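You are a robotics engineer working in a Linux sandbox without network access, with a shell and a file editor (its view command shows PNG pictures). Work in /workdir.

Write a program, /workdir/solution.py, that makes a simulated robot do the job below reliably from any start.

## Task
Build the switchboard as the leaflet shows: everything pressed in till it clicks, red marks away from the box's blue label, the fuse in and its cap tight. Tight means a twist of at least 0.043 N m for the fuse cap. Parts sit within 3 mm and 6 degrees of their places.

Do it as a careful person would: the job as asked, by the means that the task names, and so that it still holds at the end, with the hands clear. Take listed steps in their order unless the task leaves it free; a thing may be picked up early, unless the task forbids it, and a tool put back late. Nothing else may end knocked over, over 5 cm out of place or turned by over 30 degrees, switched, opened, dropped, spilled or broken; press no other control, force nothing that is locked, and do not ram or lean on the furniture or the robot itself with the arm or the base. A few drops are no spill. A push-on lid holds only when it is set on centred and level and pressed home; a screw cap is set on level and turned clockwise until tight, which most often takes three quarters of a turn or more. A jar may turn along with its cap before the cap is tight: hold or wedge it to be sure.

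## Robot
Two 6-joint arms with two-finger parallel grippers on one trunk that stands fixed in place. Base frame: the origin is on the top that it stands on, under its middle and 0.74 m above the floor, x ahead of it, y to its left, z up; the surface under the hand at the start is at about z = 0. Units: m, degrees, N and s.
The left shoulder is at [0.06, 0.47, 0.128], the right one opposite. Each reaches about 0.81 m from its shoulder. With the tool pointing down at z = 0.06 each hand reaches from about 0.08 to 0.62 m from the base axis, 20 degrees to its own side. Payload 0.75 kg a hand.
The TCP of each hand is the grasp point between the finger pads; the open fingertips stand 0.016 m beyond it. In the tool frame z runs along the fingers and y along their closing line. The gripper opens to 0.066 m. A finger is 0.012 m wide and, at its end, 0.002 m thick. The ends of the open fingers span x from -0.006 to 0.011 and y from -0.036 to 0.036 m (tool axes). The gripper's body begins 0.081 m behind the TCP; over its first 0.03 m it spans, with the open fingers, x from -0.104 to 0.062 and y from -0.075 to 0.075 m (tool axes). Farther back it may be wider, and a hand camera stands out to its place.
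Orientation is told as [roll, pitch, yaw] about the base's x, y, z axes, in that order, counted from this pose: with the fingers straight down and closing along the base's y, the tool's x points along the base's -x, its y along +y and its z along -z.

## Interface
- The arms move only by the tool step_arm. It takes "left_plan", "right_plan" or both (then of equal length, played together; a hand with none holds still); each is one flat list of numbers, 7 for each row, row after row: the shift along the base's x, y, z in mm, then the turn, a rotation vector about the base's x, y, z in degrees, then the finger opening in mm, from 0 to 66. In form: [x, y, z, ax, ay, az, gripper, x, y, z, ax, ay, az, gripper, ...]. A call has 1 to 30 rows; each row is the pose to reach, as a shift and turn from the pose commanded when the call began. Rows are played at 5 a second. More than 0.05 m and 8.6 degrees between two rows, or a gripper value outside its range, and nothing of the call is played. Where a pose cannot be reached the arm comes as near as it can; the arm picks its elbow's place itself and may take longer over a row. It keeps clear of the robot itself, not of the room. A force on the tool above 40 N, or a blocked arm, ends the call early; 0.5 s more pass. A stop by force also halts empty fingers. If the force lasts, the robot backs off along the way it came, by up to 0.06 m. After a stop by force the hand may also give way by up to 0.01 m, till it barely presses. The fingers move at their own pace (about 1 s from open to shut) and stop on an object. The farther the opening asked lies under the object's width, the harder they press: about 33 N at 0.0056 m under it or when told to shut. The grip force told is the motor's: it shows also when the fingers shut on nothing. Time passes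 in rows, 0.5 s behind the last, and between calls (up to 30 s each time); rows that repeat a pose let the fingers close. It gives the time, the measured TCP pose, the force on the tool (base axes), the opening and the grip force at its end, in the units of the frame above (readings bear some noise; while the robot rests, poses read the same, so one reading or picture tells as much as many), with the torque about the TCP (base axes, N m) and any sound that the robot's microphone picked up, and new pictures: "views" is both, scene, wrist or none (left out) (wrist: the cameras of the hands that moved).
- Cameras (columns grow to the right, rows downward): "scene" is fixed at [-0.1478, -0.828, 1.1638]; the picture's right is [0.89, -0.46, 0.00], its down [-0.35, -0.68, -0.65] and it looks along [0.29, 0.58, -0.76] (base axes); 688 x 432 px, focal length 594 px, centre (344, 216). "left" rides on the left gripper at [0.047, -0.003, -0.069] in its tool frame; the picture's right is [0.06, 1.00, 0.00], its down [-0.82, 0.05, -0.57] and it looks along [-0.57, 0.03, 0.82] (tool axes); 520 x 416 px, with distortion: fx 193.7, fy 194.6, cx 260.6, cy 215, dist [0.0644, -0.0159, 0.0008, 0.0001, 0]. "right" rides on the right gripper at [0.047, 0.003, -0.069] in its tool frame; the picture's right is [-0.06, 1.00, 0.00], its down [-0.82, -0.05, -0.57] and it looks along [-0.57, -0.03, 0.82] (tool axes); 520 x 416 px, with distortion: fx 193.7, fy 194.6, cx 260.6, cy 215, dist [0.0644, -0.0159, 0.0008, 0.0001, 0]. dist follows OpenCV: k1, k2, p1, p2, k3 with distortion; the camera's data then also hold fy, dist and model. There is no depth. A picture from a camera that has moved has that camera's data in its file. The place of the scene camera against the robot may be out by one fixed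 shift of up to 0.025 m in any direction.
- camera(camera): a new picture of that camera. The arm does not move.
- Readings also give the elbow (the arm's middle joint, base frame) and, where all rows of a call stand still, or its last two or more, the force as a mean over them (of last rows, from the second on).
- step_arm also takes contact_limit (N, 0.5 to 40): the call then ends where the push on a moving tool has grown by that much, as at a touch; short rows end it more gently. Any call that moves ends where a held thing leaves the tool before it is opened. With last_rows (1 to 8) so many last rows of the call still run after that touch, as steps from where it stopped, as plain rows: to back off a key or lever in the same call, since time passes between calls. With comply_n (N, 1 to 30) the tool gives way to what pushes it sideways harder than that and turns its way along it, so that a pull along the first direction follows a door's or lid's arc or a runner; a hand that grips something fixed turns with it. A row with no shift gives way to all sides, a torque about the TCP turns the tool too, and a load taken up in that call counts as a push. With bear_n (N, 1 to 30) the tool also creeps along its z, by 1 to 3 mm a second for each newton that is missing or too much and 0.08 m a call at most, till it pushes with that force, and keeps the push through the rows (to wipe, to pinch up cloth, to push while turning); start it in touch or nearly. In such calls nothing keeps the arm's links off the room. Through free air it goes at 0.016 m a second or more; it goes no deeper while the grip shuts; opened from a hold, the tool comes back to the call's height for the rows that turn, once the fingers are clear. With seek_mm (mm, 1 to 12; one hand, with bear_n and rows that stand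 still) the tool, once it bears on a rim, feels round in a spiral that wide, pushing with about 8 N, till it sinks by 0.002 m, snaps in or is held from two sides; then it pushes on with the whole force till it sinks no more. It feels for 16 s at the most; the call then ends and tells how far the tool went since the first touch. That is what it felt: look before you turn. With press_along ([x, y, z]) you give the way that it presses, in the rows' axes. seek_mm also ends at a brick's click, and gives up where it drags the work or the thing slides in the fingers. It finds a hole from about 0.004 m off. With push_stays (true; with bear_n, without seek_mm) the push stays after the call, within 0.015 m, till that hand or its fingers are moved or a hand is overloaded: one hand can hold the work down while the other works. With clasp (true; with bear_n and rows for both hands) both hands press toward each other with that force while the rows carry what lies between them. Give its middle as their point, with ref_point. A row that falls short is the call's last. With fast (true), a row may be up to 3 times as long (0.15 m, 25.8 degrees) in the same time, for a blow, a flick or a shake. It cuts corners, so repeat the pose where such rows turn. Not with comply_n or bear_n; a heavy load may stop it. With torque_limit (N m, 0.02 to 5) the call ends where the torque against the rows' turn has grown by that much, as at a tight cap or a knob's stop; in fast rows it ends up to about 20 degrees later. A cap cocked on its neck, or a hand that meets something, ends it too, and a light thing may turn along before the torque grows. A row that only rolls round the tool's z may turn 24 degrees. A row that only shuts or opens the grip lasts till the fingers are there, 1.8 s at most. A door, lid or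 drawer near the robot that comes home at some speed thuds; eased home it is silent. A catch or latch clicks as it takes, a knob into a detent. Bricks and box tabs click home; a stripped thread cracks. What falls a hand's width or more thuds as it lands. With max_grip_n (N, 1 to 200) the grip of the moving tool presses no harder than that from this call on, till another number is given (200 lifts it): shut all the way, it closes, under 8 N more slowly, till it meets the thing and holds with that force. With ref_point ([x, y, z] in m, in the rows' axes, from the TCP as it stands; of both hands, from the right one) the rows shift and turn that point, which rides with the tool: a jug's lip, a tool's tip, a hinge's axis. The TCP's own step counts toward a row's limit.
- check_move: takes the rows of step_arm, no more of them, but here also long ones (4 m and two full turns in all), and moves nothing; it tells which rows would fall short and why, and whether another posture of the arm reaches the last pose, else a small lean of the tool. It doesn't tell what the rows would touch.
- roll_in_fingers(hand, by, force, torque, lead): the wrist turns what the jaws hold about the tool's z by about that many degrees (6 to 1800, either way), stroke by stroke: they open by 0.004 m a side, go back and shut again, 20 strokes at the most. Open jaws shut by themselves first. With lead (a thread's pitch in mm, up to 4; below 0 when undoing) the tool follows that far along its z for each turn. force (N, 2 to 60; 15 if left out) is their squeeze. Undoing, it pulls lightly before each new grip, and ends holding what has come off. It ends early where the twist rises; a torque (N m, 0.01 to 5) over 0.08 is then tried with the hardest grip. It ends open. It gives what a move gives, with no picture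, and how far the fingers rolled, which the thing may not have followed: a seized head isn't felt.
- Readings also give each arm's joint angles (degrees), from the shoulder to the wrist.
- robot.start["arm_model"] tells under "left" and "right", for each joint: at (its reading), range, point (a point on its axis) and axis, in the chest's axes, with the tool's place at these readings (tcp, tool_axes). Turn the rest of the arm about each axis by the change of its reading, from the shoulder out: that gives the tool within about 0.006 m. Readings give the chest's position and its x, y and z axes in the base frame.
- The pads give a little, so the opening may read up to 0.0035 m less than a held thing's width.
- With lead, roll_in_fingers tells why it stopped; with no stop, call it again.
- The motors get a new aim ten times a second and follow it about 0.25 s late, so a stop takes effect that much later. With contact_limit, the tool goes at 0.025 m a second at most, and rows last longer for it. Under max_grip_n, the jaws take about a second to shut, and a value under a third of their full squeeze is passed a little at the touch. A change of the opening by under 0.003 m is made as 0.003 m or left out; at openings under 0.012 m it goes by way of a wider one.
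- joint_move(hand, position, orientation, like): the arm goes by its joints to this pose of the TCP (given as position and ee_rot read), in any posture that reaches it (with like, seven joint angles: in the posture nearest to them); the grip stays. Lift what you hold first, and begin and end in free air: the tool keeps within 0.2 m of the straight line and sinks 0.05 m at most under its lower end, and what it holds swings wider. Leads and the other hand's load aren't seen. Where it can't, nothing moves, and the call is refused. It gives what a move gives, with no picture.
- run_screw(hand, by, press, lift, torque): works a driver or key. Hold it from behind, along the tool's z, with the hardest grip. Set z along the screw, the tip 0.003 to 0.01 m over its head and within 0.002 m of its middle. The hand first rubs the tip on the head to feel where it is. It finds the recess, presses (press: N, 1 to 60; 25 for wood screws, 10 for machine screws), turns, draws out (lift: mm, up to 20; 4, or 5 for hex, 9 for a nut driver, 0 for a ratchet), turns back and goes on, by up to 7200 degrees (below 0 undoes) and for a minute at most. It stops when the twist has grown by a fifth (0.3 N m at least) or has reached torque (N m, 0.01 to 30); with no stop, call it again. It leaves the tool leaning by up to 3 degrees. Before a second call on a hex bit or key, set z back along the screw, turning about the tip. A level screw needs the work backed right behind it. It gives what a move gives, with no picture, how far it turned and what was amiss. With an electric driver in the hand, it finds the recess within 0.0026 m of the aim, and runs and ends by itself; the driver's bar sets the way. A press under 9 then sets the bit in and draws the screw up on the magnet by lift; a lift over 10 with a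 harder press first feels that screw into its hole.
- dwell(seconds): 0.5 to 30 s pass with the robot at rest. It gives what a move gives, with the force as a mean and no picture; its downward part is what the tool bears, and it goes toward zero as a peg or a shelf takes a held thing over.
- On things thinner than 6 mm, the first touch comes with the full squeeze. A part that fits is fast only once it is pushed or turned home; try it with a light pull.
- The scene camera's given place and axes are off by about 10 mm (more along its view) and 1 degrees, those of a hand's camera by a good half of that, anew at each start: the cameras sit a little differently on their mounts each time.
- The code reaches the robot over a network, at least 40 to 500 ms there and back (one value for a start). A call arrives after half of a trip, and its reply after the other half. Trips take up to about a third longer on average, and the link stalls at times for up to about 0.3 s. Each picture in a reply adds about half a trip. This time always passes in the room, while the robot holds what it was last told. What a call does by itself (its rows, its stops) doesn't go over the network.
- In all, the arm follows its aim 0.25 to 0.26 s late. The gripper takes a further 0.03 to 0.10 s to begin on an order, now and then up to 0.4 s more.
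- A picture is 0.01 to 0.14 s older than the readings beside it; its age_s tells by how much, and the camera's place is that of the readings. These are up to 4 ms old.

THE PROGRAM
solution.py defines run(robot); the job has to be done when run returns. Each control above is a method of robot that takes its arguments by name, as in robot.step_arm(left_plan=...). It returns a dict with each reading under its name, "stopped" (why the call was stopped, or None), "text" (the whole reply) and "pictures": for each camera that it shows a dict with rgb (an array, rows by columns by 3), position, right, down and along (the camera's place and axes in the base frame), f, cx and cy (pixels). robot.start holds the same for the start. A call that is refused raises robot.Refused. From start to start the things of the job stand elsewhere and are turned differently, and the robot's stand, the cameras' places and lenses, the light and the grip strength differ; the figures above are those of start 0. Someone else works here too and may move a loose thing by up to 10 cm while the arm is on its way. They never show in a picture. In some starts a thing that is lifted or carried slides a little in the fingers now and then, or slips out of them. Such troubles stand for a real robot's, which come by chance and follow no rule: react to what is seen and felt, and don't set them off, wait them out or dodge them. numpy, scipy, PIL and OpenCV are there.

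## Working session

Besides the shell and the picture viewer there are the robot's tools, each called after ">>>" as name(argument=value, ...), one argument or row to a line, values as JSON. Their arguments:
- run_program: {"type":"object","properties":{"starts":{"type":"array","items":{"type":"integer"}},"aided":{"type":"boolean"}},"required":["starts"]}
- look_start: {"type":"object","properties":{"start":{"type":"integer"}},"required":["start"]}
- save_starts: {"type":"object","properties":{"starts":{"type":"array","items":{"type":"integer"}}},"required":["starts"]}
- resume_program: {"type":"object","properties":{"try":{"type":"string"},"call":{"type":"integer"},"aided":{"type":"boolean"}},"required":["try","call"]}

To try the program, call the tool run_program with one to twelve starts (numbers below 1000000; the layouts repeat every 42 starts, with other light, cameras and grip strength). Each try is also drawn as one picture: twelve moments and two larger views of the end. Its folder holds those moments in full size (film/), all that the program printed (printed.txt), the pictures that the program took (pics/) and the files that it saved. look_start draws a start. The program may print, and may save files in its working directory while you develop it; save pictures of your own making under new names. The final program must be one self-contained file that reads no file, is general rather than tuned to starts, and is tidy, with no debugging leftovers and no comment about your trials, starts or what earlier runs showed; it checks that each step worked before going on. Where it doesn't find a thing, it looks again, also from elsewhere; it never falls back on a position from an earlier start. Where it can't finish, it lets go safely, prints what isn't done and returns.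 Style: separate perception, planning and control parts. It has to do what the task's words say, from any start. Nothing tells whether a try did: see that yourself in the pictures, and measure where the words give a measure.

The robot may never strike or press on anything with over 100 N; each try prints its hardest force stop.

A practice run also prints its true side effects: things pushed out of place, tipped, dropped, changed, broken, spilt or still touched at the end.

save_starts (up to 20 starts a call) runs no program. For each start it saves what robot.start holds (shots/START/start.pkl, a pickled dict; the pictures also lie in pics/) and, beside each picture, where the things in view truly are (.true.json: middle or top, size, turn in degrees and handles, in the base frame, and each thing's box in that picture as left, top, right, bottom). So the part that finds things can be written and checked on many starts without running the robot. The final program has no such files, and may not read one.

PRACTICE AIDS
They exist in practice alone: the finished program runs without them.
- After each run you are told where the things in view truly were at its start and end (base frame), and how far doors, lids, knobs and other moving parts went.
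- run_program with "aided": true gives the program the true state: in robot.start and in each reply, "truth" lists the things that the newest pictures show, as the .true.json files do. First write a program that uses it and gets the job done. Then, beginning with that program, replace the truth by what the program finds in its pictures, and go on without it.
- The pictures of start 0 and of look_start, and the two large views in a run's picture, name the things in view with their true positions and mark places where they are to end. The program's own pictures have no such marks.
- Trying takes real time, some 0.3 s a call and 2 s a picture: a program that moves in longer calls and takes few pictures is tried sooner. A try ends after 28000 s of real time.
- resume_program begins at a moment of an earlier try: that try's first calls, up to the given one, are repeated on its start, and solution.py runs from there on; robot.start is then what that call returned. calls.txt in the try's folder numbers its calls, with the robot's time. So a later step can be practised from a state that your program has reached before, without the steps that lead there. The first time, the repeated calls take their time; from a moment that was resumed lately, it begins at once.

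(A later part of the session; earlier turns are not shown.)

```bash
cd /workdir; cat src/55_skills.py
```

```text
PARKED = {hand: radial_pose(hand, 0, 230, 290) for hand in HANDS}
IN_HAND = spread((0.9, 0.4, 0.9), (0.7, 1.2, 0.7))
HOPS = np.array([0 * Z, 1.2 * Y, -1.2 * Y, 1.6 * X, -1.6 * X, 0 * Z])
TIGHT = 2 * 0.043  # N m
CAP_OPENING = 30.0
BOX_CREEP = spread((2, 2, 0), (0, 0, 1))


class Worker:
    """Looks, takes and sets down, with the map kept up to date."""

    def __init__(self, robot):
        self.robot, self.world = robot, World()
        self.planner = Planner(self.world)
        self.arms = {hand: Arm(robot, hand) for hand in HANDS}
        self.busy, self.load, self.width, self.failed_grips = None, None, 0.0, []

    def where(self, hand):
        return self.world.hand_pose(hand, self.arms[hand].joints)

    def check_load(self, hand):
        """Notices where the carried part has left the fingers."""
        if self.load is not None and self.arms[hand].opening < max(self.width - 8, 0.25 * self.width):
            thing, self.load = self.load, None
            self.world.lose(thing, self.where(hand)[:3, 3])
            raise Trouble(f'the {thing.kind} slipped out of the fingers')

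    def follow(self, hand, path, **options):
        done = self.arms[hand].follow(path, **options)
        self.check_load(hand)
        return done

    def glide(self, hand, pose, step=12.0, **options):
        """Moves the hand straight to a pose."""
        here = self.where(hand)
        gap = untwist(inverse(here) @ pose)
        count = int(max(norm(gap[:3]) / step, norm(gap[3:]) / (4 * DEG))) + 1
        return self.follow(hand, self.world.joints_for(hand, blend(here, pose, np.arange(1, count + 1) / count)), **options)

    def rise(self, hand, height=HOVER):
        return self.glide(hand, raised(hand, shift(height * Z) @ self.where(hand), 0, 602))

    def lower(self, hand, pose, limit=6.0, step=3.0):
        """Lets the hand down to a pose in small steps. Tells how far above it something bore it up, or 0."""
        arm, height = self.arms[hand], self.where(hand)[2, 3] - pose[2, 3]
        way = np.sign(self.world.joints_for(hand, pose) - self.world.joints_for(hand, shift(Z) @ pose)) * (0, 1, 1, 0, 1, 0)
        for left in np.linspace(height, 0, int(abs(height) / step) + 2)[1:]:
            arm.press(self.world.joints_for(hand, shift(left * Z) @ pose), way)
            self.check_load(hand)
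            height = self.where(hand)[2, 3] - pose[2, 3]
            if height < 0.3:
                break
            if arm.force[2] > limit:
                note('   borne', height, arm.force)  #D
                arm.press(self.world.joints_for(hand, shift(height * Z) @ pose), way)
                return height
        return 0

    def bear(self, hand, pose, forces, floor=-np.inf):
        """Bears down with these forces in turn, over the place of a pose and no lower than a floor above it.

        Tells whether something clicked.
        """
        arm, clicks = self.arms[hand], self.arms[hand].clicks
        way = np.sign(self.world.joints_for(hand, pose) - self.world.joints_for(hand, shift(Z) @ pose)) * (0, 1, 1, 0, 1, 0)
        push = np.zeros(3)
        if not forces or self.where(hand)[2, 3] - pose[2, 3] < floor:
            return False
        for force in forces:
            height = self.where(hand)[2, 3] - pose[2, 3]
            if height < floor:
                break
            push[2] = -force
            went = arm.press(self.world.joints_for(hand, shift(height * Z) @ pose), way, push)
            note('   bear', force, arm.force, (self.where(hand) - pose)[:3, 3])  #D
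            push[:2] += 0.4 * arm.force[:2]
            if arm.clicks > clicks or not went:
                break
        arm.press(self.world.joints_for(hand, shift((self.where(hand)[2, 3] - pose[2, 3]) * Z) @ pose), 0)
        return arm.clicks > clicks

    def travel(self, hand, pose):
        """Takes the hand round the obstacles to a pose, once the other is out of the way."""
        if self.busy not in (None, hand):
            self.travel(self.busy, PARKED[self.busy])
        self.busy, arm = hand, self.arms[hand]
        width = arm.jaws - JAW_ROOM if self.load is None else self.width
        if not self.follow(hand, self.planner.route(hand, arm.joints, pose, width, self.load)):
            raise Trouble(f'the {hand} arm was stopped on its way')

    def reachable(self, hand, pose, width):
        """Rules out grips that have failed, and asks the robot about poses near its own body."""
        for other, failed in self.failed_grips:
            if other == hand and norm(pose[:3, 3] - failed[:3, 3]) < 15 and norm(untwist(inverse(failed) @ pose)[3:]) < 12 * DEG:
                return False
        if min(norm(pose[:2, 3] - middle) - radius for middle, radius in POSTS) > 170:
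            return True
        arm = self.arms[hand]
        over = raised(hand, pose, 200, 580)
        joints = joint_steps(arm.joints, self.world.joints_for(hand, over))
        joints = [*joints[::-len(joints) // 20][::-1], *self.world.joints_for(hand, blend(over, pose, (0.5, 0.8, 1)))]
        rows = np.reshape(arm.rows(arm.aim(np.array(joints), 0)), (-1, 7))
        rows[:, 6] = min(width + JAW_ROOM, OPEN)
        text = self.robot.check_move(**{f'{hand}_plan': rows.ravel().tolist()})['text']
        note('   check', pose[:3, 3], text[:250]) if 'short' in text else 0  #D
        return 'body' not in text

    def look(self, hand, reach=280, thorough=False):
        """Takes a picture and brings the map up to date with it."""
        view = self.arms[hand].view()
        self.world.prepare(view)
        self.check_load(hand)
        if self.load is not None:
            self.world.track(view, self.load)
        self.world.sweep(view, reach, thorough)
        self.planner.relief.carve(view, self.world.camera(view))
        return view

    def look_at_box(self, hand):
        """Takes a picture in which the box has to be where it is thought to be."""
        view = self.look(hand)
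        if self.world.box.seen_in is not view:
            self.rise(hand)
            self.find_box()
            raise Trouble('the box had moved')
        return view

    def survey(self):
        for hand, arm in self.arms.items():
            views = []
            for opening in (22, 44, OPEN):
                arm.set_jaws(opening)
                views.append(arm.view())
            self.world.mounts[hand], quality = find_mount(views)
            note(hand, 'mount', untwist(inverse(CAMERA_MOUNT[hand]) @ self.world.mounts[hand]) / [1, 1, 1, DEG, DEG, DEG], quality)  #D
            self.travel(hand, PARKED[hand])
        views = []
        for hand in HANDS[::-1]:
            for pose in survey_poses(hand):
                self.travel(hand, pose)
                views.append(self.arms[hand].view())
        if not learn_world(self.world, views):
            raise Trouble('the box was not found')
        for view in views:
            self.world.sweep(view)
        for view in views:
            self.planner.relief.carve(view, self.world.camera(view))
        self.planner.relief.update(self.world)

    def take(self, thing, carry):
        """Grips a part as planned and lifts it. Tells False, with the hand still clear, if the plan is out of date."""
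        world, hand, arm = self.world, carry.hand, self.arms[carry.hand]
        planned, kind = world.pose_of(thing), thing.kind
        self.arms[hand].jaws = min(carry.width + JAW_ROOM, OPEN)
        self.travel(hand, shift(HOVER * Z) @ planned @ carry.grip)
        for height in (16, 0):
            view = self.look(hand)
            if thing.parent is not None:
                world.measure(view, thing)
            change = untwist(inverse(planned) @ world.pose_of(thing))
            note('  take', thing.kind, height, thing.seen_in is view, change / [1, 1, 1, DEG, DEG, DEG])  #D
            if thing not in world.things or thing.kind != kind or norm(change[:3]) > 10 or norm(change[3:]) > 12 * DEG:
                self.rise(hand, HOVER - 16) if not height else None
                return False
            if height and thing.seen_in is not view:
                self.failed_grips.append((hand, planned @ carry.grip))
                thing.best_fit = 0
                raise Trouble(f'the {kind} is not clearly seen')
            pose = world.pose_of(thing) @ carry.grip
            self.glide(hand, shift(height * Z) @ pose)
        for _ in range(2):
            if np.abs(self.where(hand)[:3, 3] - pose[:3, 3]).max() > 1.2:
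                self.glide(hand, pose)
        miss = (inverse(self.where(hand)) @ pose)[:3, 3]
        arm.set_jaws(0)
        note('  grip', miss, 'opening', arm.opening, carry.width)  #D
        if not -5 < arm.opening - carry.width < 3.5:
            arm.set_jaws(carry.width + JAW_ROOM)
            self.rise(hand)
            self.failed_grips.append((hand, pose))
            world.loosen(thing, spread((5, 5, 0), (0, 0, 10)))
            self.look(hand)
            raise Trouble(f'the grip on the {kind} is wrong')
        world.put(thing, shift(miss * (1, 0, 1)) @ inverse(carry.grip), IN_HAND, hand)
        if kind == 'knob':
            world.loosen(thing, turned(spread(0, (0, 0, 6)), inverse(thing.pose)))
        self.load, self.width = thing, carry.width
        world.fuse_in_block &= kind != 'fuse'
        self.rise(hand)
        self.look(hand)
        note('  held', untwist(thing.pose @ carry.grip) / [1, 1, 1, DEG, DEG, DEG])  #D
        return True

    def release(self, room=JAW_ROOM):
        thing, hand = self.load, self.load.parent
        pose = self.where(hand) @ thing.pose
        self.load = None
        self.arms[hand].set_jaws(self.width + room)
        self.world.put(thing, pose, spread(2, 3))
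        return pose

    def set_down(self, carry):
        """Stands the carried part on the table."""
        thing, hand = self.load, carry.hand
        self.travel(hand, shift(HOVER * Z) @ carry.target @ inverse(thing.pose))
        spin = thing.pose
        self.look(hand)
        if norm(untwist(inverse(spin) @ thing.pose)[3:]) > 8 * DEG:
            return
        for height in (6, 0):
            self.glide(hand, shift(height * Z) @ carry.target @ inverse(thing.pose), 12 if height else 3)
        pose = self.release()
        note('  set down', untwist(inverse(carry.target) @ pose) / [1, 1, 1, DEG, DEG, DEG])  #D
        self.world.put(thing, shift((pose - carry.target)[:3, 3] * (1, 1, 0)) @ carry.target, spread((2.5, 2.5, 0.25), (0.4, 0.4, 4)))
        self.rise(hand)
        self.look(hand)

    def hand_for(self, host, pose):
        """Where the hand must be for its load to be at a pose in another thing's frame."""
        return self.world.pose_of(host) @ pose @ inverse(self.load.pose)

    def bring(self, thing, host=None, goals=np.zeros((0, 4, 4)), costs=()):
        """Carries a part, with regrips on the table as needed, till it hangs over one of these poses in the
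        host's frame, and tells which. Without goals it is stood upright on the table."""
        world, kind = self.world, thing.kind
        for _ in range(14):
            if thing not in world.things or (thing.kind != kind and host):
                raise Trouble(f'the {kind} is not where or what it seemed')
            self.planner.relief.update(world)
            carry = self.planner.next_carry(thing, world.pose_of(host) @ goals if host else goals, costs,
                                            self.reachable, self.width, host if host is not world.box else None)
            if carry is None:
                raise Trouble(f'no way was found to move the {kind}')
            if self.load is None:
                self.take(thing, carry)
            elif carry.final:
                goal, grip = inverse(world.pose_of(host)) @ carry.target, thing.pose
                self.travel(carry.hand, shift(HOVER * Z) @ self.hand_for(host, goal))
                self.look(carry.hand)
                if norm(untwist(inverse(grip) @ thing.pose)[3:]) < 8 * DEG:
                    return goal
            else:
                self.set_down(carry)
                if host is None and self.load is None and world.pose_of(thing)[2, 2] > 0.99:
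                    return None
        raise Trouble(f'the {kind} could not be brought to its place')

    def misfit(self, host, pose):
        """How the load is off a pose in the host's frame."""
        return untwist(inverse(self.world.pose_of(host) @ pose) @ self.where(self.load.parent) @ self.load.pose)

    def align(self, host, pose):
        """Holds the load at a pose in the host's frame, going by the pictures."""
        hand = self.load.parent
        for _ in range(4):
            self.glide(hand, self.hand_for(host, pose))
            before = self.misfit(host, pose)
            view = self.look_at_box(hand)
            miss = self.misfit(host, pose)
            note('  align', miss / [1, 1, 1, DEG, DEG, DEG], (miss - before) / [1, 1, 1, DEG, DEG, DEG], self.load.seen_in is view)  #D
            if norm(miss[:2]) < 2.5 and norm(miss[3:]) < 1.5 * DEG:
                return

    def hover(self, hand, pose, tolerance):
        """Brings the hand over a pose as exactly as its joints allow."""
        for _ in range(4):
            miss = untwist(inverse(self.where(hand)) @ pose)
            if norm((self.where(hand) - pose)[:2, 3]) < tolerance and norm(miss[:3]) < 3 and norm(miss[3:]) < 0.6 * DEG:
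                return
            self.glide(hand, pose)

    def insert(self, host, goal, entry, forces=(), lead_in=1.0):
        """Lets the load down into its place, whose mouth it meets so far above the goal, and tells how far above
        the goal it has come to rest. Where it is borne up at the mouth, it tries close by.

        Of the forces, the first two may be used at the mouth and the others farther in.
        """
        hand = self.load.parent
        for hop in lead_in * HOPS:
            if not hop.any():
                self.align(host, shift((entry + 5) * Z) @ goal)
            pose = self.hand_for(host, shift(hop) @ goal)
            self.hover(hand, shift((entry + 4) * Z) @ pose, 0.6)
            if self.lower(hand, pose) > 1:
                self.bear(hand, pose, forces[:2], 1)
            note('  insert', hop, self.misfit(host, goal) / [1, 1, 1, DEG, DEG, DEG])  #D
            self.world.loosen(self.world.box, BOX_CREEP / 4)
            if self.misfit(host, goal)[2] < entry - 3.5:
                self.bear(hand, self.hand_for(host, goal @ shift(self.misfit(host, goal)[:3] * (1, 1, 0))), forces[2:], 1)
                self.world.loosen(self.world.box, BOX_CREEP)
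                self.look(hand)
                miss = self.misfit(host, goal)
                note('  inserted', miss / [1, 1, 1, DEG, DEG, DEG])  #D
                if miss[2] < entry - 5.5 and norm(miss[:2]) < 2.5 and norm(miss[3:]) < 6 * DEG:
                    return miss[2]
            self.rise(hand, entry + 5 - self.misfit(host, goal)[2])
        raise Trouble(f'the {self.load.kind} did not go into its place')

    def turn_cap(self, axis, steps, twists):
        """Turns the gripped cap clockwise about an upright axis by so many steps at most. Tells whether it is tight.

        That shows in the twist on the wrist, as against those felt before, or else in that the box turns along.
        """
        world, hand, arm = self.world, self.busy, self.arms[self.busy]
        start, joints, box_before, dragged = self.where(hand), arm.joints, world.box.pose, 0
        blur = 0.25 * norm(start[:2, 2])
        for angle in TURNING_STEP * np.arange(1, steps + 1):
            spin = shift(axis) @ planar(0, 0, -angle, -CAP_PITCH * angle / (2 * np.pi)) @ shift(-axis)
            before, joints = joints, world.joints_for(hand, spin @ start)
            if not arm.press(joints, np.clip((joints - before) / DEG, -1, 1), -4 * Z):
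                raise Trouble('the hand was stopped while it turned the cap')
            free_running = np.median([0.015] * 5 + twists)
            twists.append(arm.roll_torque)
            if twists[-1] - free_running < TIGHT / 2 - blur and not dragged:
                continue
            readings = [arm.roll_torque for _ in range(5) if arm.play([arm.command])]
            swing = np.r_[np.cross(Z, world.box.pose[:3, 3] - axis), Z] * 5 * DEG
            world.loosen(world.box, np.outer(swing, swing) + BOX_CREEP / 4)
            self.look(hand)
            along = -heading((inverse(box_before) @ world.box.pose)[:, 0])
            box_before, dragged = world.box.pose, (dragged + 1) * (along > 0.4 * TURNING_STEP)
            note('   twist', len(twists) * 8, np.mean(readings) - free_running, free_running, blur, 'box', along / DEG)  #D
            if np.mean(readings) - free_running > TIGHT + blur or dragged > 1:
                return True
        return False

    def grip_cap(self, host, grip, hand):
        """Grips the cap that sits on its neck. The jaws shut about the neck's axis, which centres a loose cap."""
        world, arm = self.world, self.arms[hand]
        arm.jaws = CAP_OPENING
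        self.travel(hand, shift(HOVER * Z) @ world.pose_of(host) @ grip)
        for height in (15, 0):
            self.look_at_box(hand)
            self.glide(hand, shift(height * Z) @ world.pose_of(host) @ grip)
        self.hover(hand, world.pose_of(host) @ grip, 0.6)
        arm.set_jaws(0)
        return 15 < arm.opening < 21

    def leave_cap(self):
        arm = self.arms[self.busy]
        arm.press(arm.joints, 0)
        arm.set_jaws(CAP_OPENING)
        self.rise(self.busy, 25)
        self.world.loosen(self.world.box, BOX_CREEP)

    def push_home(self, thing, spot, travel, forces):
        """Presses with the shut fingertips on a spot of a part that has so far to go. Tells whether it clicked."""
        world, clicks = self.world, self.clicks()
        hand, pose = self.planner.poke(apply(world.pose_of(thing), spot), [thing], sorted(HANDS, key=lambda hand: hand != self.busy))
        self.arms[hand].jaws = 0
        if hand != self.busy or norm((self.where(hand) - pose)[:, 2]) > 0.1 or norm((self.where(hand) - pose)[:, 0]) > 0.1:
            self.travel(hand, shift(HOVER * Z) @ pose)
        self.arms[hand].set_jaws(0)
        self.glide(hand, shift(5 * Z) @ pose)
        self.lower(hand, shift(-(travel + 3) * Z) @ pose, 4)
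        if self.clicks() == clicks:
            self.bear(hand, pose, forces)
        self.arms[hand].jaws = OPEN
        self.rise(hand)
        world.loosen(world.box, BOX_CREEP)
        return self.clicks() > clicks

    def clicks(self):
        return sum(arm.clicks for arm in self.arms.values())

    def look_at(self, point, tried, facing=Z, distances=(150, 200, 260), without=(), thorough=False):
        """Looks at a point from a place unlike those tried before; gives the picture, or None."""
        hands = HANDS if self.load is None else [self.load.parent]
        choice = self.planner.viewpoint(point, facing, distances, tried, hands, without)
        if choice is None:
            return None
        if self.load is None:
            self.arms[choice[0]].jaws = OPEN
        self.travel(*choice)
        view = self.look(choice[0], 400, thorough)
        tried.append(self.world.camera(view)[:3, 3])
        return view

    def inspect(self, thing, margin):
        """Looks at a part's face till its kind and the side of its mark are clear."""
        tried = []
        while thing in self.world.things and thing.certainty < margin and len(tried) < 3:
            pose = self.world.pose_of(thing)
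            if not self.look_at(apply(pose, thing.shape.high * Z), tried, pose[:3, 2], without=[thing]):
                return
            note('  inspect', thing.kind, thing.kind_margin, thing.turn_margin)  #D

    def find_box(self):
        tried, box = [], self.world.box
        for _ in range(4):
            view = self.look_at(apply(box.pose, 60 * Z), tried, distances=(260, 300))
            if view and (box.seen_in is view or self.world.refind_box(view)):
                return
        raise Trouble('the box is lost')

    def search(self, found):
        """Looks where something was lost, at what is unexplained, and all over the table, till found() holds."""
        world, tried = self.world, []
        note('  SEARCH', world.last_loss, np.round(world.open_riddles()[:8]).tolist())  #D
        for _ in range(3 * (world.last_loss is not None)):
            self.look_at(world.last_loss, tried, distances=(240, 290), thorough=True)
            if found():
                return True
        for azimuth in (8, -8):
            for place in world.open_riddles()[:8]:
                if self.planner.relief.distance(place + 70 * Z) > 8 and self.look_at(place, [], thorough=True) and found():
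                    return True
            for thing in world.standing():
                if thing.parent is None and thing.best_fit < 0.85:
                    world.remove(thing)
            for hand in HANDS:
                self.arms[hand].jaws = OPEN
                for pose in survey_poses(hand, azimuth):
                    self.travel(hand, pose)
                    self.look(hand, 400, True)
                    if found():
                        return True
        return False

    def recover(self):
        """Gets the hand clear after a trouble, and stands its load on the table."""
        if self.busy and self.where(self.busy)[2, 3] < 90:
            self.rise(self.busy, 110 - self.where(self.busy)[2, 3])
        if self.load is not None:
            self.bring(self.load)
```

```bash
cd /workdir; cat src/60_job.py
```

```text
# ======================================================================================================
# The job
# ======================================================================================================

SURE = 60
HALF_TURNS, ANY_TURN = (planar(0, 0, np.arange(0, 360, step) * DEG) for step in (180, 30))
PRESS_FORCES = (10, 15, 20, 24, 28, 32, 35, 35)
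PRESS_SPOTS = {'switch': (0, 0, 33.5), 'fuse holder': (0, 0, 35.2), 'pilot light': (0, 0, 32), 'bell push': (0, 0, 33.3),
               'regulator': (0, -9, FACE_HEIGHT), 'socket': (0, 0, FACE_HEIGHT)}


class Job:
    """The leaflet's steps, each tried again where it goes wrong."""

    def __init__(self, robot):
        self.worker = Worker(robot)
        self.world, self.planner = self.worker.world, self.worker.planner
        self.fitted, self.twists = {}, []

    def candidates(self, kind):
        """The loose parts that seem to be of this kind, or else those that may be."""
        parts = [thing for thing in self.world.things if kind in thing.kinds and thing not in self.fitted.values()]
        right = [part for part in parts if part.kind == kind and part.kind_margin > SURE / 3]
        return right or [part for part in parts if part.kind_margin < SURE]

    def choose(self, kind):
        """A loose part that is surely of this kind."""
        worker = self.worker
        for _ in range(20):
            if not self.candidates(kind) and not worker.search(lambda: self.candidates(kind)):
                break
            part = min(self.candidates(kind), key=lambda part: (part is not worker.load, -part.certainty))
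            if part.certainty < SURE and part is not worker.load:
                worker.inspect(part, SURE)
            if part.kind == kind and part.certainty > SURE / 2 and part in self.world.things:
                return part
            if part in self.world.things and part.certainty < SURE / 2:
                worker.bring(part)
        raise Trouble(f'no {kind} was found')

    def settle(self, part, pose, doubt):
        """Finds how high a part sits in the box, which is thought to be at a pose. Tells whether it was seen."""
        worker, world = self.worker, self.world
        world.put(part, pose, spread((0.3, 0.3, doubt), 0.5), world.box)
        return world.measure(worker.look(worker.busy), part)

    def leave(self, name, *guesses):
        """Lets go of the load in the box, and makes sure that it is there, at one of these (pose, doubt) pairs."""
        worker, world, part = self.worker, self.world, self.worker.load
        worker.release(8)
        self.fitted[name], tried = part, []
        worker.rise(worker.busy, 25)
        while not any(self.settle(part, *guess) for guess in guesses):
            middle = apply(world.pose_of(part), part.shape.high * Z)
            if len(tried) > 1 or not worker.look_at(middle, tried, without=[part]):
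                self.forget(name)

    def forget(self, name):
        part = self.fitted.pop(name)
        self.world.lose(part, self.world.pose_of(part)[:3, 3])
        raise Trouble(f'the {part.kind} is not where it was left')

    def fit_module(self, number):
        kind, seat = SLOTS[number]
        worker, world = self.worker, self.world
        if number not in self.fitted:
            part = self.choose(kind)
            spins = HALF_TURNS[:part.shape.turns]
            goals = np.array([shift(height * Z) @ seat @ spin for height in (5, 9, 13) for spin in spins])
            goal = worker.bring(part, world.box, goals, np.repeat([0, 0.7, 2], len(spins)))
            stop = goal[2, 3] - seat[2, 3]
            height = worker.insert(world.box, goal, BODY_HEIGHT - stop, (10, 12, 14, 17, 20, 20))
            note('  let go at', height + stop)  #D
            self.leave(number, (shift(height * Z) @ goal, 4), (shift((1 - stop) * Z) @ goal, 1.5))
            note('  rest', mm(inverse(seat) @ part.pose))  #D
        part = self.fitted[number]
        height = part.pose[2, 3] - seat[2, 3]
        seat = seat @ planar(0, 0, np.pi * (part.pose[0, 0] < 0))
        if not worker.push_home(part, PRESS_SPOTS[kind], height, PRESS_FORCES):
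            self.settle(part, part.pose, 4)
            raise Trouble(f'the {kind} did not click')
        seen = self.settle(part, seat, 1.5)
        note('  SEATED', kind, seen, mm(inverse(seat) @ part.pose))  #D
        world.put(part, seat, spread(0.2, 0.3), world.box)

    def press_on(self, name, kind, host, seats, entry, spots):
        """Sets a frame or the knob on and presses it home, in the grip or else with the fingertips."""
        worker, world = self.worker, self.world
        clicks = worker.clicks()
        if name not in self.fitted:
            goal = worker.bring(self.choose(kind), host, seats, np.zeros(len(seats)))
            worker.insert(host, goal, entry, (8, 10), 1.3)
            if worker.clicks() == clicks:
                worker.bear(worker.busy, worker.hand_for(host, goal), PRESS_FORCES)
            goal = inverse(world.box.pose) @ world.pose_of(host) @ goal
            self.leave(name, (goal, 1.5))
            note('  SEATED', name, worker.clicks() - clicks, mm(inverse(goal) @ self.fitted[name].pose))  #D
        for spot in spots:
            if worker.clicks() == clicks:
                worker.push_home(self.fitted[name], spot, 2, PRESS_FORCES)
        if worker.clicks() == clicks:
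            raise Trouble(f'the {kind} did not click')

    def fit_frame(self, number):
        spots = [(0, 26, 8), (0, -26, 8), (71, 0, 8), (-71, 0, 8)]
        self.press_on(f'frame {number}', 'frame', self.world.box, FRAME_SEATS[number] @ HALF_TURNS, 9, spots)

    def fit_knob(self):
        self.press_on('knob', 'knob', self.fitted[REGULATOR], FACE_SEAT[None], SHAFT_TOP - FACE_HEIGHT, [(0, 0, 16)])

    def fit_fuse(self):
        worker, world, holder = self.worker, self.world, self.fitted[HOLDER]
        part = self.choose('fuse')
        ends = np.array([np.eye(4), rigid(turn(np.pi * Y), 32 * Z)])
        goals = (shift(2 * Z) @ FUSE_SEAT @ ANY_TURN[:, None] @ ends).reshape(-1, 4, 4)
        goal = worker.bring(part, holder, goals, np.zeros(len(goals)))
        if goal[2, 2] < 0:
            goal = goal @ ends[1]
            world.put(part, part.pose @ ends[1], IN_HAND, part.parent)
        worker.insert(holder, goal, NECK_TOP - goal[2, 3], lead_in=1.8)
        self.leave('fuse', (holder.pose @ FUSE_SEAT, 1))
        note('  SEATED fuse', mm(inverse(holder.pose @ FUSE_SEAT) @ part.pose))  #D

    def plan_stroke(self, grips, hands):
        """The hand for a stroke of the cap, its first pose in the holder's frame, and the number of steps."""
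        holder = self.fitted[HOLDER]
        inside = [self.fitted[name] for name in (HOLDER, 'fuse', 'cap') if name in self.fitted]
        hand, poses = self.planner.stroke(self.world.pose_of(holder) @ CAP_ON_NECK, grips, hands, inside)
        note('  stroke', hand, len(poses) * 8, poses[0][:3, 2])  #D
        return hand, CAP_ON_NECK @ poses[0], len(poses) - 1

    def seat_cap(self):
        """Sets the cap on its neck and keeps hold of it. Tells by how many steps it can be turned in that grip."""
        worker, holder, cap = self.worker, self.fitted[HOLDER], self.choose('fuse cap')
        worker.bring(cap, holder, CAP_ON_NECK @ ANY_TURN, np.zeros(len(ANY_TURN)))
        hand, grip, steps = self.plan_stroke([inverse(cap.pose)], [cap.parent])
        goal = shift(-Z) @ grip @ cap.pose
        worker.travel(hand, shift(HOVER * Z) @ worker.hand_for(holder, goal))
        worker.look(hand)
        worker.insert(holder, goal, 13, lead_in=1.8)
        self.fitted['cap'], self.twists, worker.load = cap, [], None
        self.world.put(cap, holder.pose @ CAP_ON_NECK, spread(0.5, 1), self.world.box)
        return steps

    def regrip_cap(self):
        hand, grip, steps = self.plan_stroke(TURNING_GRIPS, HANDS)
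        if not self.worker.grip_cap(self.fitted[HOLDER], grip, hand):
            self.worker.leave_cap()
            self.forget('cap')
        return steps

    def fit_cap(self):
        worker, holder, tight = self.worker, self.fitted[HOLDER], False
        while not tight:
            if len(self.twists) * TURNING_STEP > 6 * 2 * np.pi:
                raise Trouble('the cap does not get tight')
            steps = self.regrip_cap() if 'cap' in self.fitted else self.seat_cap()
            try:
                tight = worker.turn_cap(self.world.pose_of(holder)[:3, 3], steps, self.twists)
            finally:
                worker.leave_cap()
        seen = self.settle(self.fitted['cap'], holder.pose @ FACE_SEAT, 1.5)
        note('  SEATED cap', len(self.twists) * 8, seen, mm(inverse(holder.pose @ FACE_SEAT) @ self.fitted['cap'].pose))  #D

    def persist(self, step, *arguments):
        for attempt in range(7):
            try:
                if attempt:
                    self.worker.recover()
                return step(*arguments)
            except Trouble as trouble:
                note('TROUBLE', trouble)  #D
        raise Trouble('gave up')

    def steps(self):
        """The leaflet's steps, each with its name."""
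        yield 'finding the parts', self.worker.survey
        for number, (kind, _) in enumerate(SLOTS):
            yield f'module {number + 1} ({kind})', functools.partial(self.fit_module, number)
        for number in range(len(FRAME_SEATS)):
            yield f'cover frame {number + 1}', functools.partial(self.fit_frame, number)
        yield from (('knob', self.fit_knob), ('fuse', self.fit_fuse), ('fuse cap', self.fit_cap))


def run(robot):
    job = Job(robot)
    work(job, list(job.steps()))


def work(job, steps):
    try:
        while steps:
            job.persist(steps[0][1])
            steps.pop(0)
            checkpoint(str(len(steps)), job)  #D
    except Trouble as trouble:
        print(f'Stopped: {trouble}. Not done:', ', '.join(name for name, _ in steps))
    job.worker.recover()
    job.worker.travel(job.worker.busy, PARKED[job.worker.busy])
```

```bash
cd /workdir; cat src/35_world.py
```

```text
# ======================================================================================================
# Perception: the map of the things, and the arms' errors
# ======================================================================================================

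def spread(shifts, turns):
    """A covariance from standard deviations in mm and degrees."""
    return np.diag(np.r_[np.broadcast_to(shifts, 3), np.broadcast_to(turns, 3) * DEG] ** 2.0)


def turned(covariance, rotation):
    """A covariance in its parent's axes, told in those of a frame that is turned so."""
    both_parts = np.kron(np.eye(2), rotation[:3, :3].T)
    return both_parts @ covariance @ both_parts.T


# An arm's errors: its joints' zeros, the flex of joints 2 to 5, the pose of its base and that of its hand.
ARM_DOUBT = np.r_[np.array([1.2, 1.2, 1, 2.2, 2.2, 3, 0.12, 0.12, 0.4, 0.4]) * DEG,
                  5, 5, 4, np.full(3, 0.9 * DEG), 0.8, 0.5, 0.8, np.full(3, 0.3 * DEG)]
ARM_DRIFT = np.r_[np.array([0.01, 0.01, 0.01, 0.02, 0.02, 0.02]) * DEG, np.zeros(4), 0.05, 0.05, 0.05, np.zeros(9)]
HAND_OFFSET = np.array([0.9, 0, 0.6, 0, -0.2 * DEG, 0])
PICTURE_NOISE = spread(0.15, 0.07)
SLIDE = spread((4, 0.7, 4), (2, 10, 2))

# Kinds that share an outline, and into how many turns about its axis such a part fits it.
LOOKALIKES = {kind: (kinds, turns) for kinds, turns in ((NARROW, 2), (WIDE, 4), (('knob',), 18), (('box',), 2))
              for kind in kinds}
# What a patch of colour may be: its classes, its height, its least and greatest area, and the kinds.
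CLUES = [((WHITE,), 22, 110, 4200, ('fuse holder', 'socket')), ((WARM,), 10, 500, 3800, ('frame', 'block')),
         ((DARK, SLATE, RED), 12, 170, 1300, ('knob', 'fuse cap')), ((WHITE,), 4, 50, 330, ('fuse',))]


class Thing:
    """A part. Its pose is told from its parent: the table (None), another thing, or a hand."""

    def __init__(self, kind, cells):
        self.kind, self.cells = kind, cells
        self.pose, self.parent, self.seen_in, self.best_fit = np.eye(4), None, None, 0.0
        kinds, turns = LOOKALIKES.get(kind, ((kind,), 1))
        self.kinds, self.votes = kinds, np.zeros((len(kinds), turns))

    @property
    def shape(self):
        return SHAPES[self.kind]

    @property
    def kind_margin(self):
        best = np.sort(self.votes.max(1))
        return best[-1] - best[-2] if len(best) > 1 else np.inf

    @property
    def turn_margin(self):
        votes = self.votes[self.kinds.index(self.kind)]
        return np.inf if self.shape.turns > 1 else votes[0] - votes[len(votes) // 4 or 1:len(votes) * 3 // 4 + 1].max()

    @property
    def certainty(self):
        return min(self.kind_margin, self.turn_margin)


class World:
    """One Kalman filter over the arms' errors and the things' poses, fed by the hand cameras."""

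    def __init__(self):
        count = len(ARM_DOUBT)
        self.errors = {hand: np.r_[np.zeros(count - 6), HAND_OFFSET] for hand in HANDS}
        self.arm_cells = {hand: np.arange(count) + count * k for k, hand in enumerate(HANDS)}
        self.covariance = np.diag(np.tile(ARM_DOUBT, 2) ** 2)
        self.mounts, self.things, self.box = dict(CAMERA_MOUNT), [], None
        self.last_loss, self.riddles, self.fuse_in_block = None, [], True

    def hand_pose(self, hand, joints, errors=None):
        """Where the hand truly is at these joint readings."""
        errors = self.errors[hand] if errors is None else errors
        flex = np.zeros(errors.shape[:-1] + (6,))
        flex[..., 1:5] = errors[..., 6:10]
        pose = chain(hand, joints + errors[..., :6] + flex * gravity_load(hand, joints))[0]
        return self._base(hand, errors) @ pose @ twist(errors[..., 16:])

    def joints_for(self, hand, poses):
        """The joint readings at which the hand is truly at these poses."""
        errors = self.errors[hand]
        joints = solve_joints(hand, inverse(self._base(hand, errors)) @ poses @ inverse(twist(errors[16:]))) - errors[:6]
        return joints - np.r_[0, errors[6:10], 0] * gravity_load(hand, joints)

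    @staticmethod
    def _base(hand, errors):
        return shift(SHOULDER[hand]) @ twist(errors[..., 10:16]) @ shift(-SHOULDER[hand])

    def camera(self, view):
        return self.hand_pose(view.hand, view.joints) @ self.mounts[view.hand]

    def pose_of(self, thing):
        """The pose on the table of a thing that isn't held."""
        return thing.pose if thing.parent is None else self.pose_of(thing.parent) @ thing.pose

    def standing(self):
        return [thing for thing in self.things if thing.parent not in HANDS]

    def add(self, kind, pose, covariance=None, parent=None):
        taken = {thing.cells[0] for thing in self.things}
        first = next(cell for cell in itertools.count(2 * len(ARM_DOUBT), 6) if cell not in taken)
        self.covariance = np.pad(self.covariance, (0, max(0, first + 6 - len(self.covariance))))
        thing = Thing(kind, np.arange(first, first + 6))
        self.things.append(thing)
        self.put(thing, pose, covariance, parent)
        return thing

    def put(self, thing, pose, covariance=None, parent=None):
        """Starts a thing's pose anew. The covariance is in the parent's axes; by default it lies on the table."""
        if covariance is None:
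            covariance = spread((25, 25, 0.25), (0.4, 0.4, 25))
        thing.pose, thing.parent = pose, parent
        self.covariance[thing.cells] = self.covariance[:, thing.cells] = 0
        self.loosen(thing, covariance)

    def loosen(self, thing, covariance):
        free = np.r_[np.ones(5), 1 if thing.shape.turns < 12 else 0.01]
        self.covariance[np.ix_(thing.cells, thing.cells)] += turned(covariance, thing.pose) * np.outer(free, free)

    def remove(self, thing):
        self.things = [other for other in self.things if thing not in (other, other.parent)]

    def lose(self, thing, place):
        self.remove(thing)
        self.last_loss = place * (1, 1, 0)

    def forget_certainty(self):
        """Keeps the estimates but not the trust in them, so that the first pictures can be weighed again."""
        self.covariance[:] = 0
        for cells in self.arm_cells.values():
            self.covariance[cells, cells] = ARM_DOUBT ** 2
        self.put(self.box, self.box.pose, spread((25, 25, 0.05), (0.03, 0.03, 10)))

    def in_camera(self, view, thing):
        if thing.parent == view.hand:
            return inverse(self.mounts[view.hand]) @ thing.pose
        return inverse(self.camera(view)) @ self.pose_of(thing)

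    def scene(self, view, without=()):
        """The things as (shape, pose in the camera's frame) pairs."""
        back = inverse(self.camera(view))
        return [(thing.shape, self.in_camera(view, thing) if thing.parent == view.hand else back @ self.pose_of(thing))
                for thing in self.things if thing not in without and thing.parent in (view.hand, None, *self.things)]

    def _sensitivity(self, view, thing, seen):
        """How a thing's pose in the camera's frame goes with the filter's state, and the noise beside that."""
        slope = np.zeros((6, len(self.covariance)))
        slope[:, thing.cells] = np.eye(6)
        distance = norm(apply(seen, thing.shape.middle))
        blur, sight = distance / view.focal[0], unit(apply(seen, thing.shape.middle)) @ seen[:3, :3]
        noise = spread(0.05 + 0.15 * blur, (0.04 + 0.25 * blur) / thing.shape.radius / DEG)
        noise[:3, :3] += np.outer(sight, sight) * (0.25 * blur * distance / thing.shape.radius) ** 2
        if thing.parent not in HANDS:
            if thing.parent is not None:
                slope[:, thing.parent.cells] = adjoint(inverse(thing.pose))
            errors = self.errors[view.hand]
            nudged = self.hand_pose(view.hand, view.joints, errors + 1e-5 * np.eye(len(errors)))
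            moves = untwist(inverse(self.hand_pose(view.hand, view.joints)) @ nudged).T / 1e-5
            lever = adjoint(inverse(self.mounts[view.hand] @ seen))
            slope[:, self.arm_cells[view.hand]] = -lever @ moves
            noise += lever @ PICTURE_NOISE @ lever.T
        return slope, noise

    def _correct(self, view, thing, fit):
        expected = self.in_camera(view, thing)
        slope, noise = self._sensitivity(view, thing, expected)
        shared = self.covariance @ slope.T
        gain = np.linalg.inv(np.eye(6) + fit.information @ (slope @ shared + noise))
        change = shared @ gain @ (fit.information @ untwist(inverse(expected) @ fit.pose) + fit.pull)
        self.covariance -= shared @ gain @ fit.information @ shared.T
        self.covariance = (self.covariance + self.covariance.T) / 2
        for hand, cells in self.arm_cells.items():
            self.errors[hand] = self.errors[hand] + change[cells]
        for other in self.things:
            other.pose = other.pose @ twist(change[other.cells])
        thing.seen_in, thing.best_fit = view, max(thing.best_fit, fit.score)

    def _vote(self, view, thing, fit, others):
        """Weighs the kinds and turns that a thing may have, and takes over the best."""
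        turns = thing.votes.shape[1]
        if thing.votes.size == 1 or thing.certainty > 150:
            return
        spins = planar(0, 0, np.arange(turns) * 2 * np.pi / turns)
        variants = [(SHAPES[kind], fit.pose @ spin) for kind in thing.kinds for spin in spins]
        thing.votes += variant_support(view, variants, others).reshape(thing.votes.shape)
        now = thing.votes[thing.kinds.index(thing.kind), 0]
        kind, spin = np.unravel_index(thing.votes.argmax(), thing.votes.shape)
        if thing.votes.max() > now + 0.5 and thing.parent is None:
            thing.kind, thing.votes = thing.kinds[kind], np.roll(thing.votes, -spin, 1)
            thing.pose = thing.pose @ spins[spin]
            change = adjoint(inverse(spins[spin]))
            self.covariance[thing.cells] = change @ self.covariance[thing.cells]
            self.covariance[:, thing.cells] = self.covariance[:, thing.cells] @ change.T
            return spins[spin]

    def measure(self, view, thing, guess=None, search=None):
        """Fits a thing where it is expected, or at a guess. Where that holds, the filter learns from it."""
        others, up = self.scene(view, [thing]), self.camera(view)[2, :3]
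        if guess is None:
            guess = self.in_camera(view, thing)
        if search is None:
            slope, noise = self._sensitivity(view, thing, guess)
            search = slope @ self.covariance @ slope.T + 2 * noise
        fit = EdgeFit(view, thing.shape, guess, search, others, up)
        if fit.score > 0.3:
            spin = self._vote(view, thing, fit, others) if thing.parent is None else None
            if spin is not None:
                nearby = turned(spread(1, (1, 1, 8 if thing.kind == 'knob' else 1)), np.eye(3))
                fit = EdgeFit(view, thing.shape, fit.pose @ spin, nearby, others, up)
        likeness = Likeness(view, thing.shape, fit.pose, others)
        found = (fit.score > 0.45 and likeness.inside > 0.12 and fit.score + likeness.inside / 2 > 0.8
                 and fit.length > (12 if thing.kind == 'fuse' else 25))
        note('   measure', thing.kind, found, 'score', fit.score, 'len', int(fit.length), 'in', likeness.inside, 'shown', likeness.shown, 'd', untwist(inverse(self.in_camera(view, thing)) @ fit.pose) / [1, 1, 1, DEG, DEG, DEG]) if VERBOSE or not found else 0  #D
        if found:
            self._correct(view, thing, fit)
        return found

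    def track(self, view, thing):
        """Measures a held part. It is taken to have slid only where that fits the picture clearly better."""
        self.loosen(thing, spread(0.1, 0.1))
        guess, others, up = self.in_camera(view, thing), self.scene(view, [thing]), self.camera(view)[2, :3]
        known, slide = self.covariance[np.ix_(thing.cells, thing.cells)], turned(SLIDE, thing.pose)
        still, *slid = (EdgeFit(view, thing.shape, guess, known + scale * slide, others, up) for scale in (0, 0.1, 1))
        best = max(slid, key=lambda fit: fit.score)
        if best.score < still.score + 0.15:
            return self.measure(view, thing)
        note('   SLID', thing.kind, still.score, best.score, mm(self.mounts[view.hand] @ best.pose @ inverse(thing.pose)))  #D
        self.loosen(thing, SLIDE)
        return self.measure(view, thing, best.pose, slide / 25)

    def prepare(self, view):
        view.hide_fingers(self.mounts[view.hand])
        cells = self.arm_cells[view.hand]
        self.covariance[cells, cells] += ARM_DRIFT ** 2

    def sweep(self, view, reach=420, thorough=False):
        """Checks all loose things in a picture, drops those that are gone and adds those that are new."""
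        doubted = []
        for thing in sorted(self.things, key=lambda thing: -thing.shape.radius):
            if thing.parent is not None or thing not in self.things:
                continue
            seen = self.in_camera(view, thing)
            if norm(seen[:3, 3]) > reach + 2 * thing.shape.radius or apply(seen, thing.shape.corners)[:, 2].max() < 50:
                continue
            likeness = Likeness(view, thing.shape, seen, self.scene(view, [thing]))
            if likeness.shown < {'box': 0.06, 'frame': 0.25}.get(thing.kind, 0.7) or self.measure(view, thing):
                continue
            if thing is self.box:
                continue
            if likeness.bare > 0.75:
                note('  gone', thing.kind, thing.pose[:3, 3])  #D
                self.lose(thing, thing.pose[:3, 3])
            else:
                doubted.append(thing)
        self.discover(view, doubted, reach, thorough)

    def unexplained(self, view, without=()):
        """The pixels' classes, with -1 where a known thing or a finger shows."""
        mask = np.zeros(view.labels.shape, np.uint8)
        for shape, pose in self.scene(view, without):
            for corners in shape.solids:
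                corners = apply(pose, corners)
                if corners[:, 2].min() > 10:
                    cv2.fillConvexPoly(mask, cv2.convexHull(np.rint(view.project(corners)).astype(np.int32)), 1)
        return np.where((cv2.dilate(mask, np.ones((5, 5), np.uint8)) > 0) | view.hidden, -1, view.labels)

    def patches(self, view, labels, classes, height, reach):
        """The patches of these classes on the table: each one's middle, area, share of table round it, and
        whether it is cut off by a finger or the picture's edge."""
        camera, out_of_sight = self.camera(view), np.pad(view.hidden[2:-2, 2:-2], 2, constant_values=True)
        mask = cv2.morphologyEx(np.isin(labels, classes).astype(np.uint8), cv2.MORPH_OPEN, np.ones((2, 2), np.uint8))
        numbers = ndimage.label(mask)[0]
        for number, area in enumerate(ndimage.find_objects(numbers), 1):
            area = tuple(slice(max(part.start - 6, 0), part.stop + 6) for part in area)
            patch = numbers[area] == number
            if patch.sum() < 25:
                continue
            rays = view.rays(np.argwhere(patch)[:, ::-1] + (area[1].start, area[0].start)) @ camera[:3, :3].T
            depth = (camera[2, 3] - height) / np.maximum(-rays[:, 2], 0.05)
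            middle = np.average(camera[:3, 3] + rays * depth[:, None], axis=0, weights=depth ** 3)
            ring = labels[area][ndimage.binary_dilation(patch, iterations=5) & ~patch]
            cut = out_of_sight[area][ndimage.binary_dilation(patch, iterations=2)].sum() > 8
            distance = norm(middle - camera[:3, 3])
            if distance < min(reach, 2.2 * (camera[2, 3] - height)) and -90 < middle[0] < 740:
                yield middle, (depth ** 3).sum() / (camera[2, 3] - height) / view.focal.prod(), np.mean(ring <= TABLE), cut

    def discover(self, view, doubted, reach, thorough):
        labels = self.unexplained(view, doubted)
        for classes, height, least, most, kinds in CLUES[:None if thorough else -1]:
            for seed, area, free, cut in list(self.patches(view, labels, classes, height, reach)):
                if not least < area < most or free < 0.25 or min(norm(seed[:2] - base) - r for base, r in FEET) < 0:
                    continue
                self.riddles.append(seed)
                if cut and 'frame' not in kinds:
                    continue
                camera = self.camera(view)
                options = [match_template(view, labels, camera, SHAPES[kind], rest, seed, 8 + SHAPES[kind].radius / 2)
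                           + (kind,) for kind in kinds for rest in likely_rests(kind, thorough)]
                options.sort(key=lambda option: -option[0])
                for worth, pose, kind in options[:2]:
                    if worth > max(0.5 * least, 0.75 * options[0][0]) and self._adopt(view, kind, pose, doubted):
                        labels = self.unexplained(view, doubted)
                        break

    def _adopt(self, view, kind, pose, doubted):
        """Takes a guessed thing into the map if its edges and colours bear it out."""
        camera, shape, others = self.camera(view), SHAPES[kind], self.scene(view, doubted)
        search = turned(spread((2.5, 2.5, 1.5), (0.7, 0.7, 170 / shape.radius)), pose)
        fit = EdgeFit(view, shape, inverse(camera) @ pose, search, others, camera[2, :3])
        likeness = Likeness(view, shape, fit.pose, others)
        middle = apply(camera @ fit.pose, shape.middle)
        clashes = [thing for thing in self.standing() if thing.kind != 'frame' != kind
                   and thing.shape.distance(apply(inverse(self.pose_of(thing)), middle)) < 3
                   or thing.kind == 'frame' == kind and norm(self.pose_of(thing)[:3, 3] - middle) < 40]
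        good = (fit.score > 0.5 and likeness.inside > 0.55 and fit.score + likeness.inside > 1.3
                and likeness.around > 0.6 and likeness.shown > (0.55 if kind == 'frame' else 0.85))
        note('  adopt?', kind, good, middle.round(), 'score', fit.score, 'in', likeness.inside, 'around', likeness.around, 'shown', likeness.shown, len(clashes)) if VERBOSE or good else 0  #D
        if not good or any(thing not in doubted for thing in clashes):
            return False
        for thing in clashes:
            self.remove(thing)
        thing = self.add(kind, pose)
        if not self.measure(view, thing, fit.pose, search / 4):
            self.remove(thing)
            return False
        if kind == 'block' and self.fuse_in_block:
            self.add('fuse', FUSE_IN_BLOCK, spread(0.5, 1.5), thing)
        return True

    def open_riddles(self):
        """The places where patches were seen that no known thing explains, those seen most often first."""
        seeds, places = np.reshape(self.riddles, (-1, 3)), []
        for thing in self.standing():
            seeds = seeds[thing.shape.distance(apply(inverse(self.pose_of(thing)), seeds)) > 12]
        while len(seeds):
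            near = norm(seeds[:, None] - seeds) < 20
            group = near[near.sum(1).argmax()]
            places.append(seeds[group].mean(0))
            seeds = seeds[norm(seeds - places[-1]) > 45]
        return places

    def refind_box(self, view):
        """Looks for the box, with all that is in it, round where it was."""
        parts = [thing for thing in self.things if self.box in (thing, thing.parent)]
        camera, before = self.camera(view), self.box.pose
        shape = Shape([(paint, apply(inverse(before) @ self.pose_of(part), corners)) for part in parts
                       for paint, corners in zip(part.shape.paints, part.shape.solids)], [], spacing=3.0)
        labels = np.where(view.hidden, -1, view.labels)
        pose = match_template(view, labels, camera, shape, np.eye(4), before[:3, 3], 110)[1]
        pose = pose @ planar(0, 0, np.pi * (pose[:3, 0] @ before[:3, 0] < 0))
        fit = EdgeFit(view, shape, inverse(camera) @ pose, spread((5, 5, 3), (1, 1, 3)), [], camera[2, :3])
        note('  refind', fit.score, mm(inverse(before) @ pose))  #D
        if fit.score < 0.55:
            return False
        self.put(self.box, pose, spread((15, 15, 0.05), (0.03, 0.03, 8)))
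        for thing in self.things:
            if thing.parent is None and thing is not self.box and self.box.shape.distance(apply(inverse(pose), thing.pose[:3, 3])) < 5:
                self.remove(thing)
        return self.measure(view, self.box, fit.pose, spread(1, 0.5))

    def find_box(self, view):
        """The best fit of the box to the greatest patch of its plate's colour, as (worth, pose), or None."""
        labels = np.where(view.hidden, -1, view.labels)
        patches = [patch for patch in self.patches(view, labels, (SLATE,), PLATE_TOP, 600)
                   if 4000 < patch[1] < 35000 and 60 < patch[0][0] < 600]
        if patches:
            seed = max(patches, key=lambda patch: patch[1])[0]
            return match_template(view, labels, self.camera(view), SHAPES['box'], np.eye(4), seed, 50)

    def fix_box(self, view, pose):
        """Fits the box from a rough pose in this picture. Neighbouring fits are tried, as its slots repeat."""
        camera, shape = self.camera(view), SHAPES['box']
        others = self.scene(view, [thing for thing in self.things if self.box in (thing, thing.parent)])
        search = spread((5, 5, 8), (3, 3, 3))
        fits = [EdgeFit(view, shape, inverse(camera) @ pose @ planar(x, 0, yaw), search, others, camera[2, :3])
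                for x, yaw in ((0, 0), (-12, 0), (12, 0), (0, np.pi))[:3 if self.box else 4]]
        best = max(fits, key=lambda fit: fit.score)
        note('  fix_box', [round(float(f.score), 2) for f in fits])  #D
        if best.score < 0.55:
            return False
        if self.box is None:
            flat = camera @ best.pose
            self.box = self.add('box', planar(*flat[:2, 3], heading(flat[:, 0])), spread((40, 40, 0.05), (0.03, 0.03, 15)))
        return self.measure(view, self.box, best.pose, spread(1, 0.5))


FEET = [(np.zeros(2), 55)] + [(SHOULDER[hand][:2], 100) for hand in HANDS]


def likely_rests(kind, thorough):
    """The ways of resting that look different: those in which parts are laid out, or all."""
    rests = SHAPES[kind].rests
    if kind == 'fuse':
        return rests[1:]
    if len(rests) == 6:
        return [rests[k] for k in ((0, 1, 3, 5) if thorough else (0, 1) if kind in NARROW else (0,))]
    return rests[:2 if thorough else 1]


def learn_world(world, views):
    """Finds the box, learns the arms' errors from it, and then maps the other things."""
    for view in views:
        world.prepare(view)
    guesses = [(*guess, view) for view in views for guess in [world.find_box(view)] if guess]
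    guesses.sort(key=lambda guess: -guess[0])
    good = []
    for worth, pose, view in guesses:
        if world.box is not None:
            if sum(other.hand == view.hand for other in good) > 1:
                pose = world.box.pose
            else:
                pose = world.find_box(view)[1]
                pose = pose @ planar(0, 0, np.pi * (pose[:3, 0] @ world.box.pose[:3, 0] < 0))
                if norm(pose[:3, 3] - world.box.pose[:3, 3]) > 110 or pose[:3, 0] @ world.box.pose[:3, 0] < 0.9:
                    continue
        if worth > 6000 and world.fix_box(view, pose):
            good.append(view)
    if {view.hand for view in good} != set(HANDS):
        return False
    seen = [world.in_camera(view, world.box) for view in good]
    world.forget_certainty()
    for view, guess in zip(good, seen):
        world.measure(view, world.box, guess, spread(2, 1))
    return True
```

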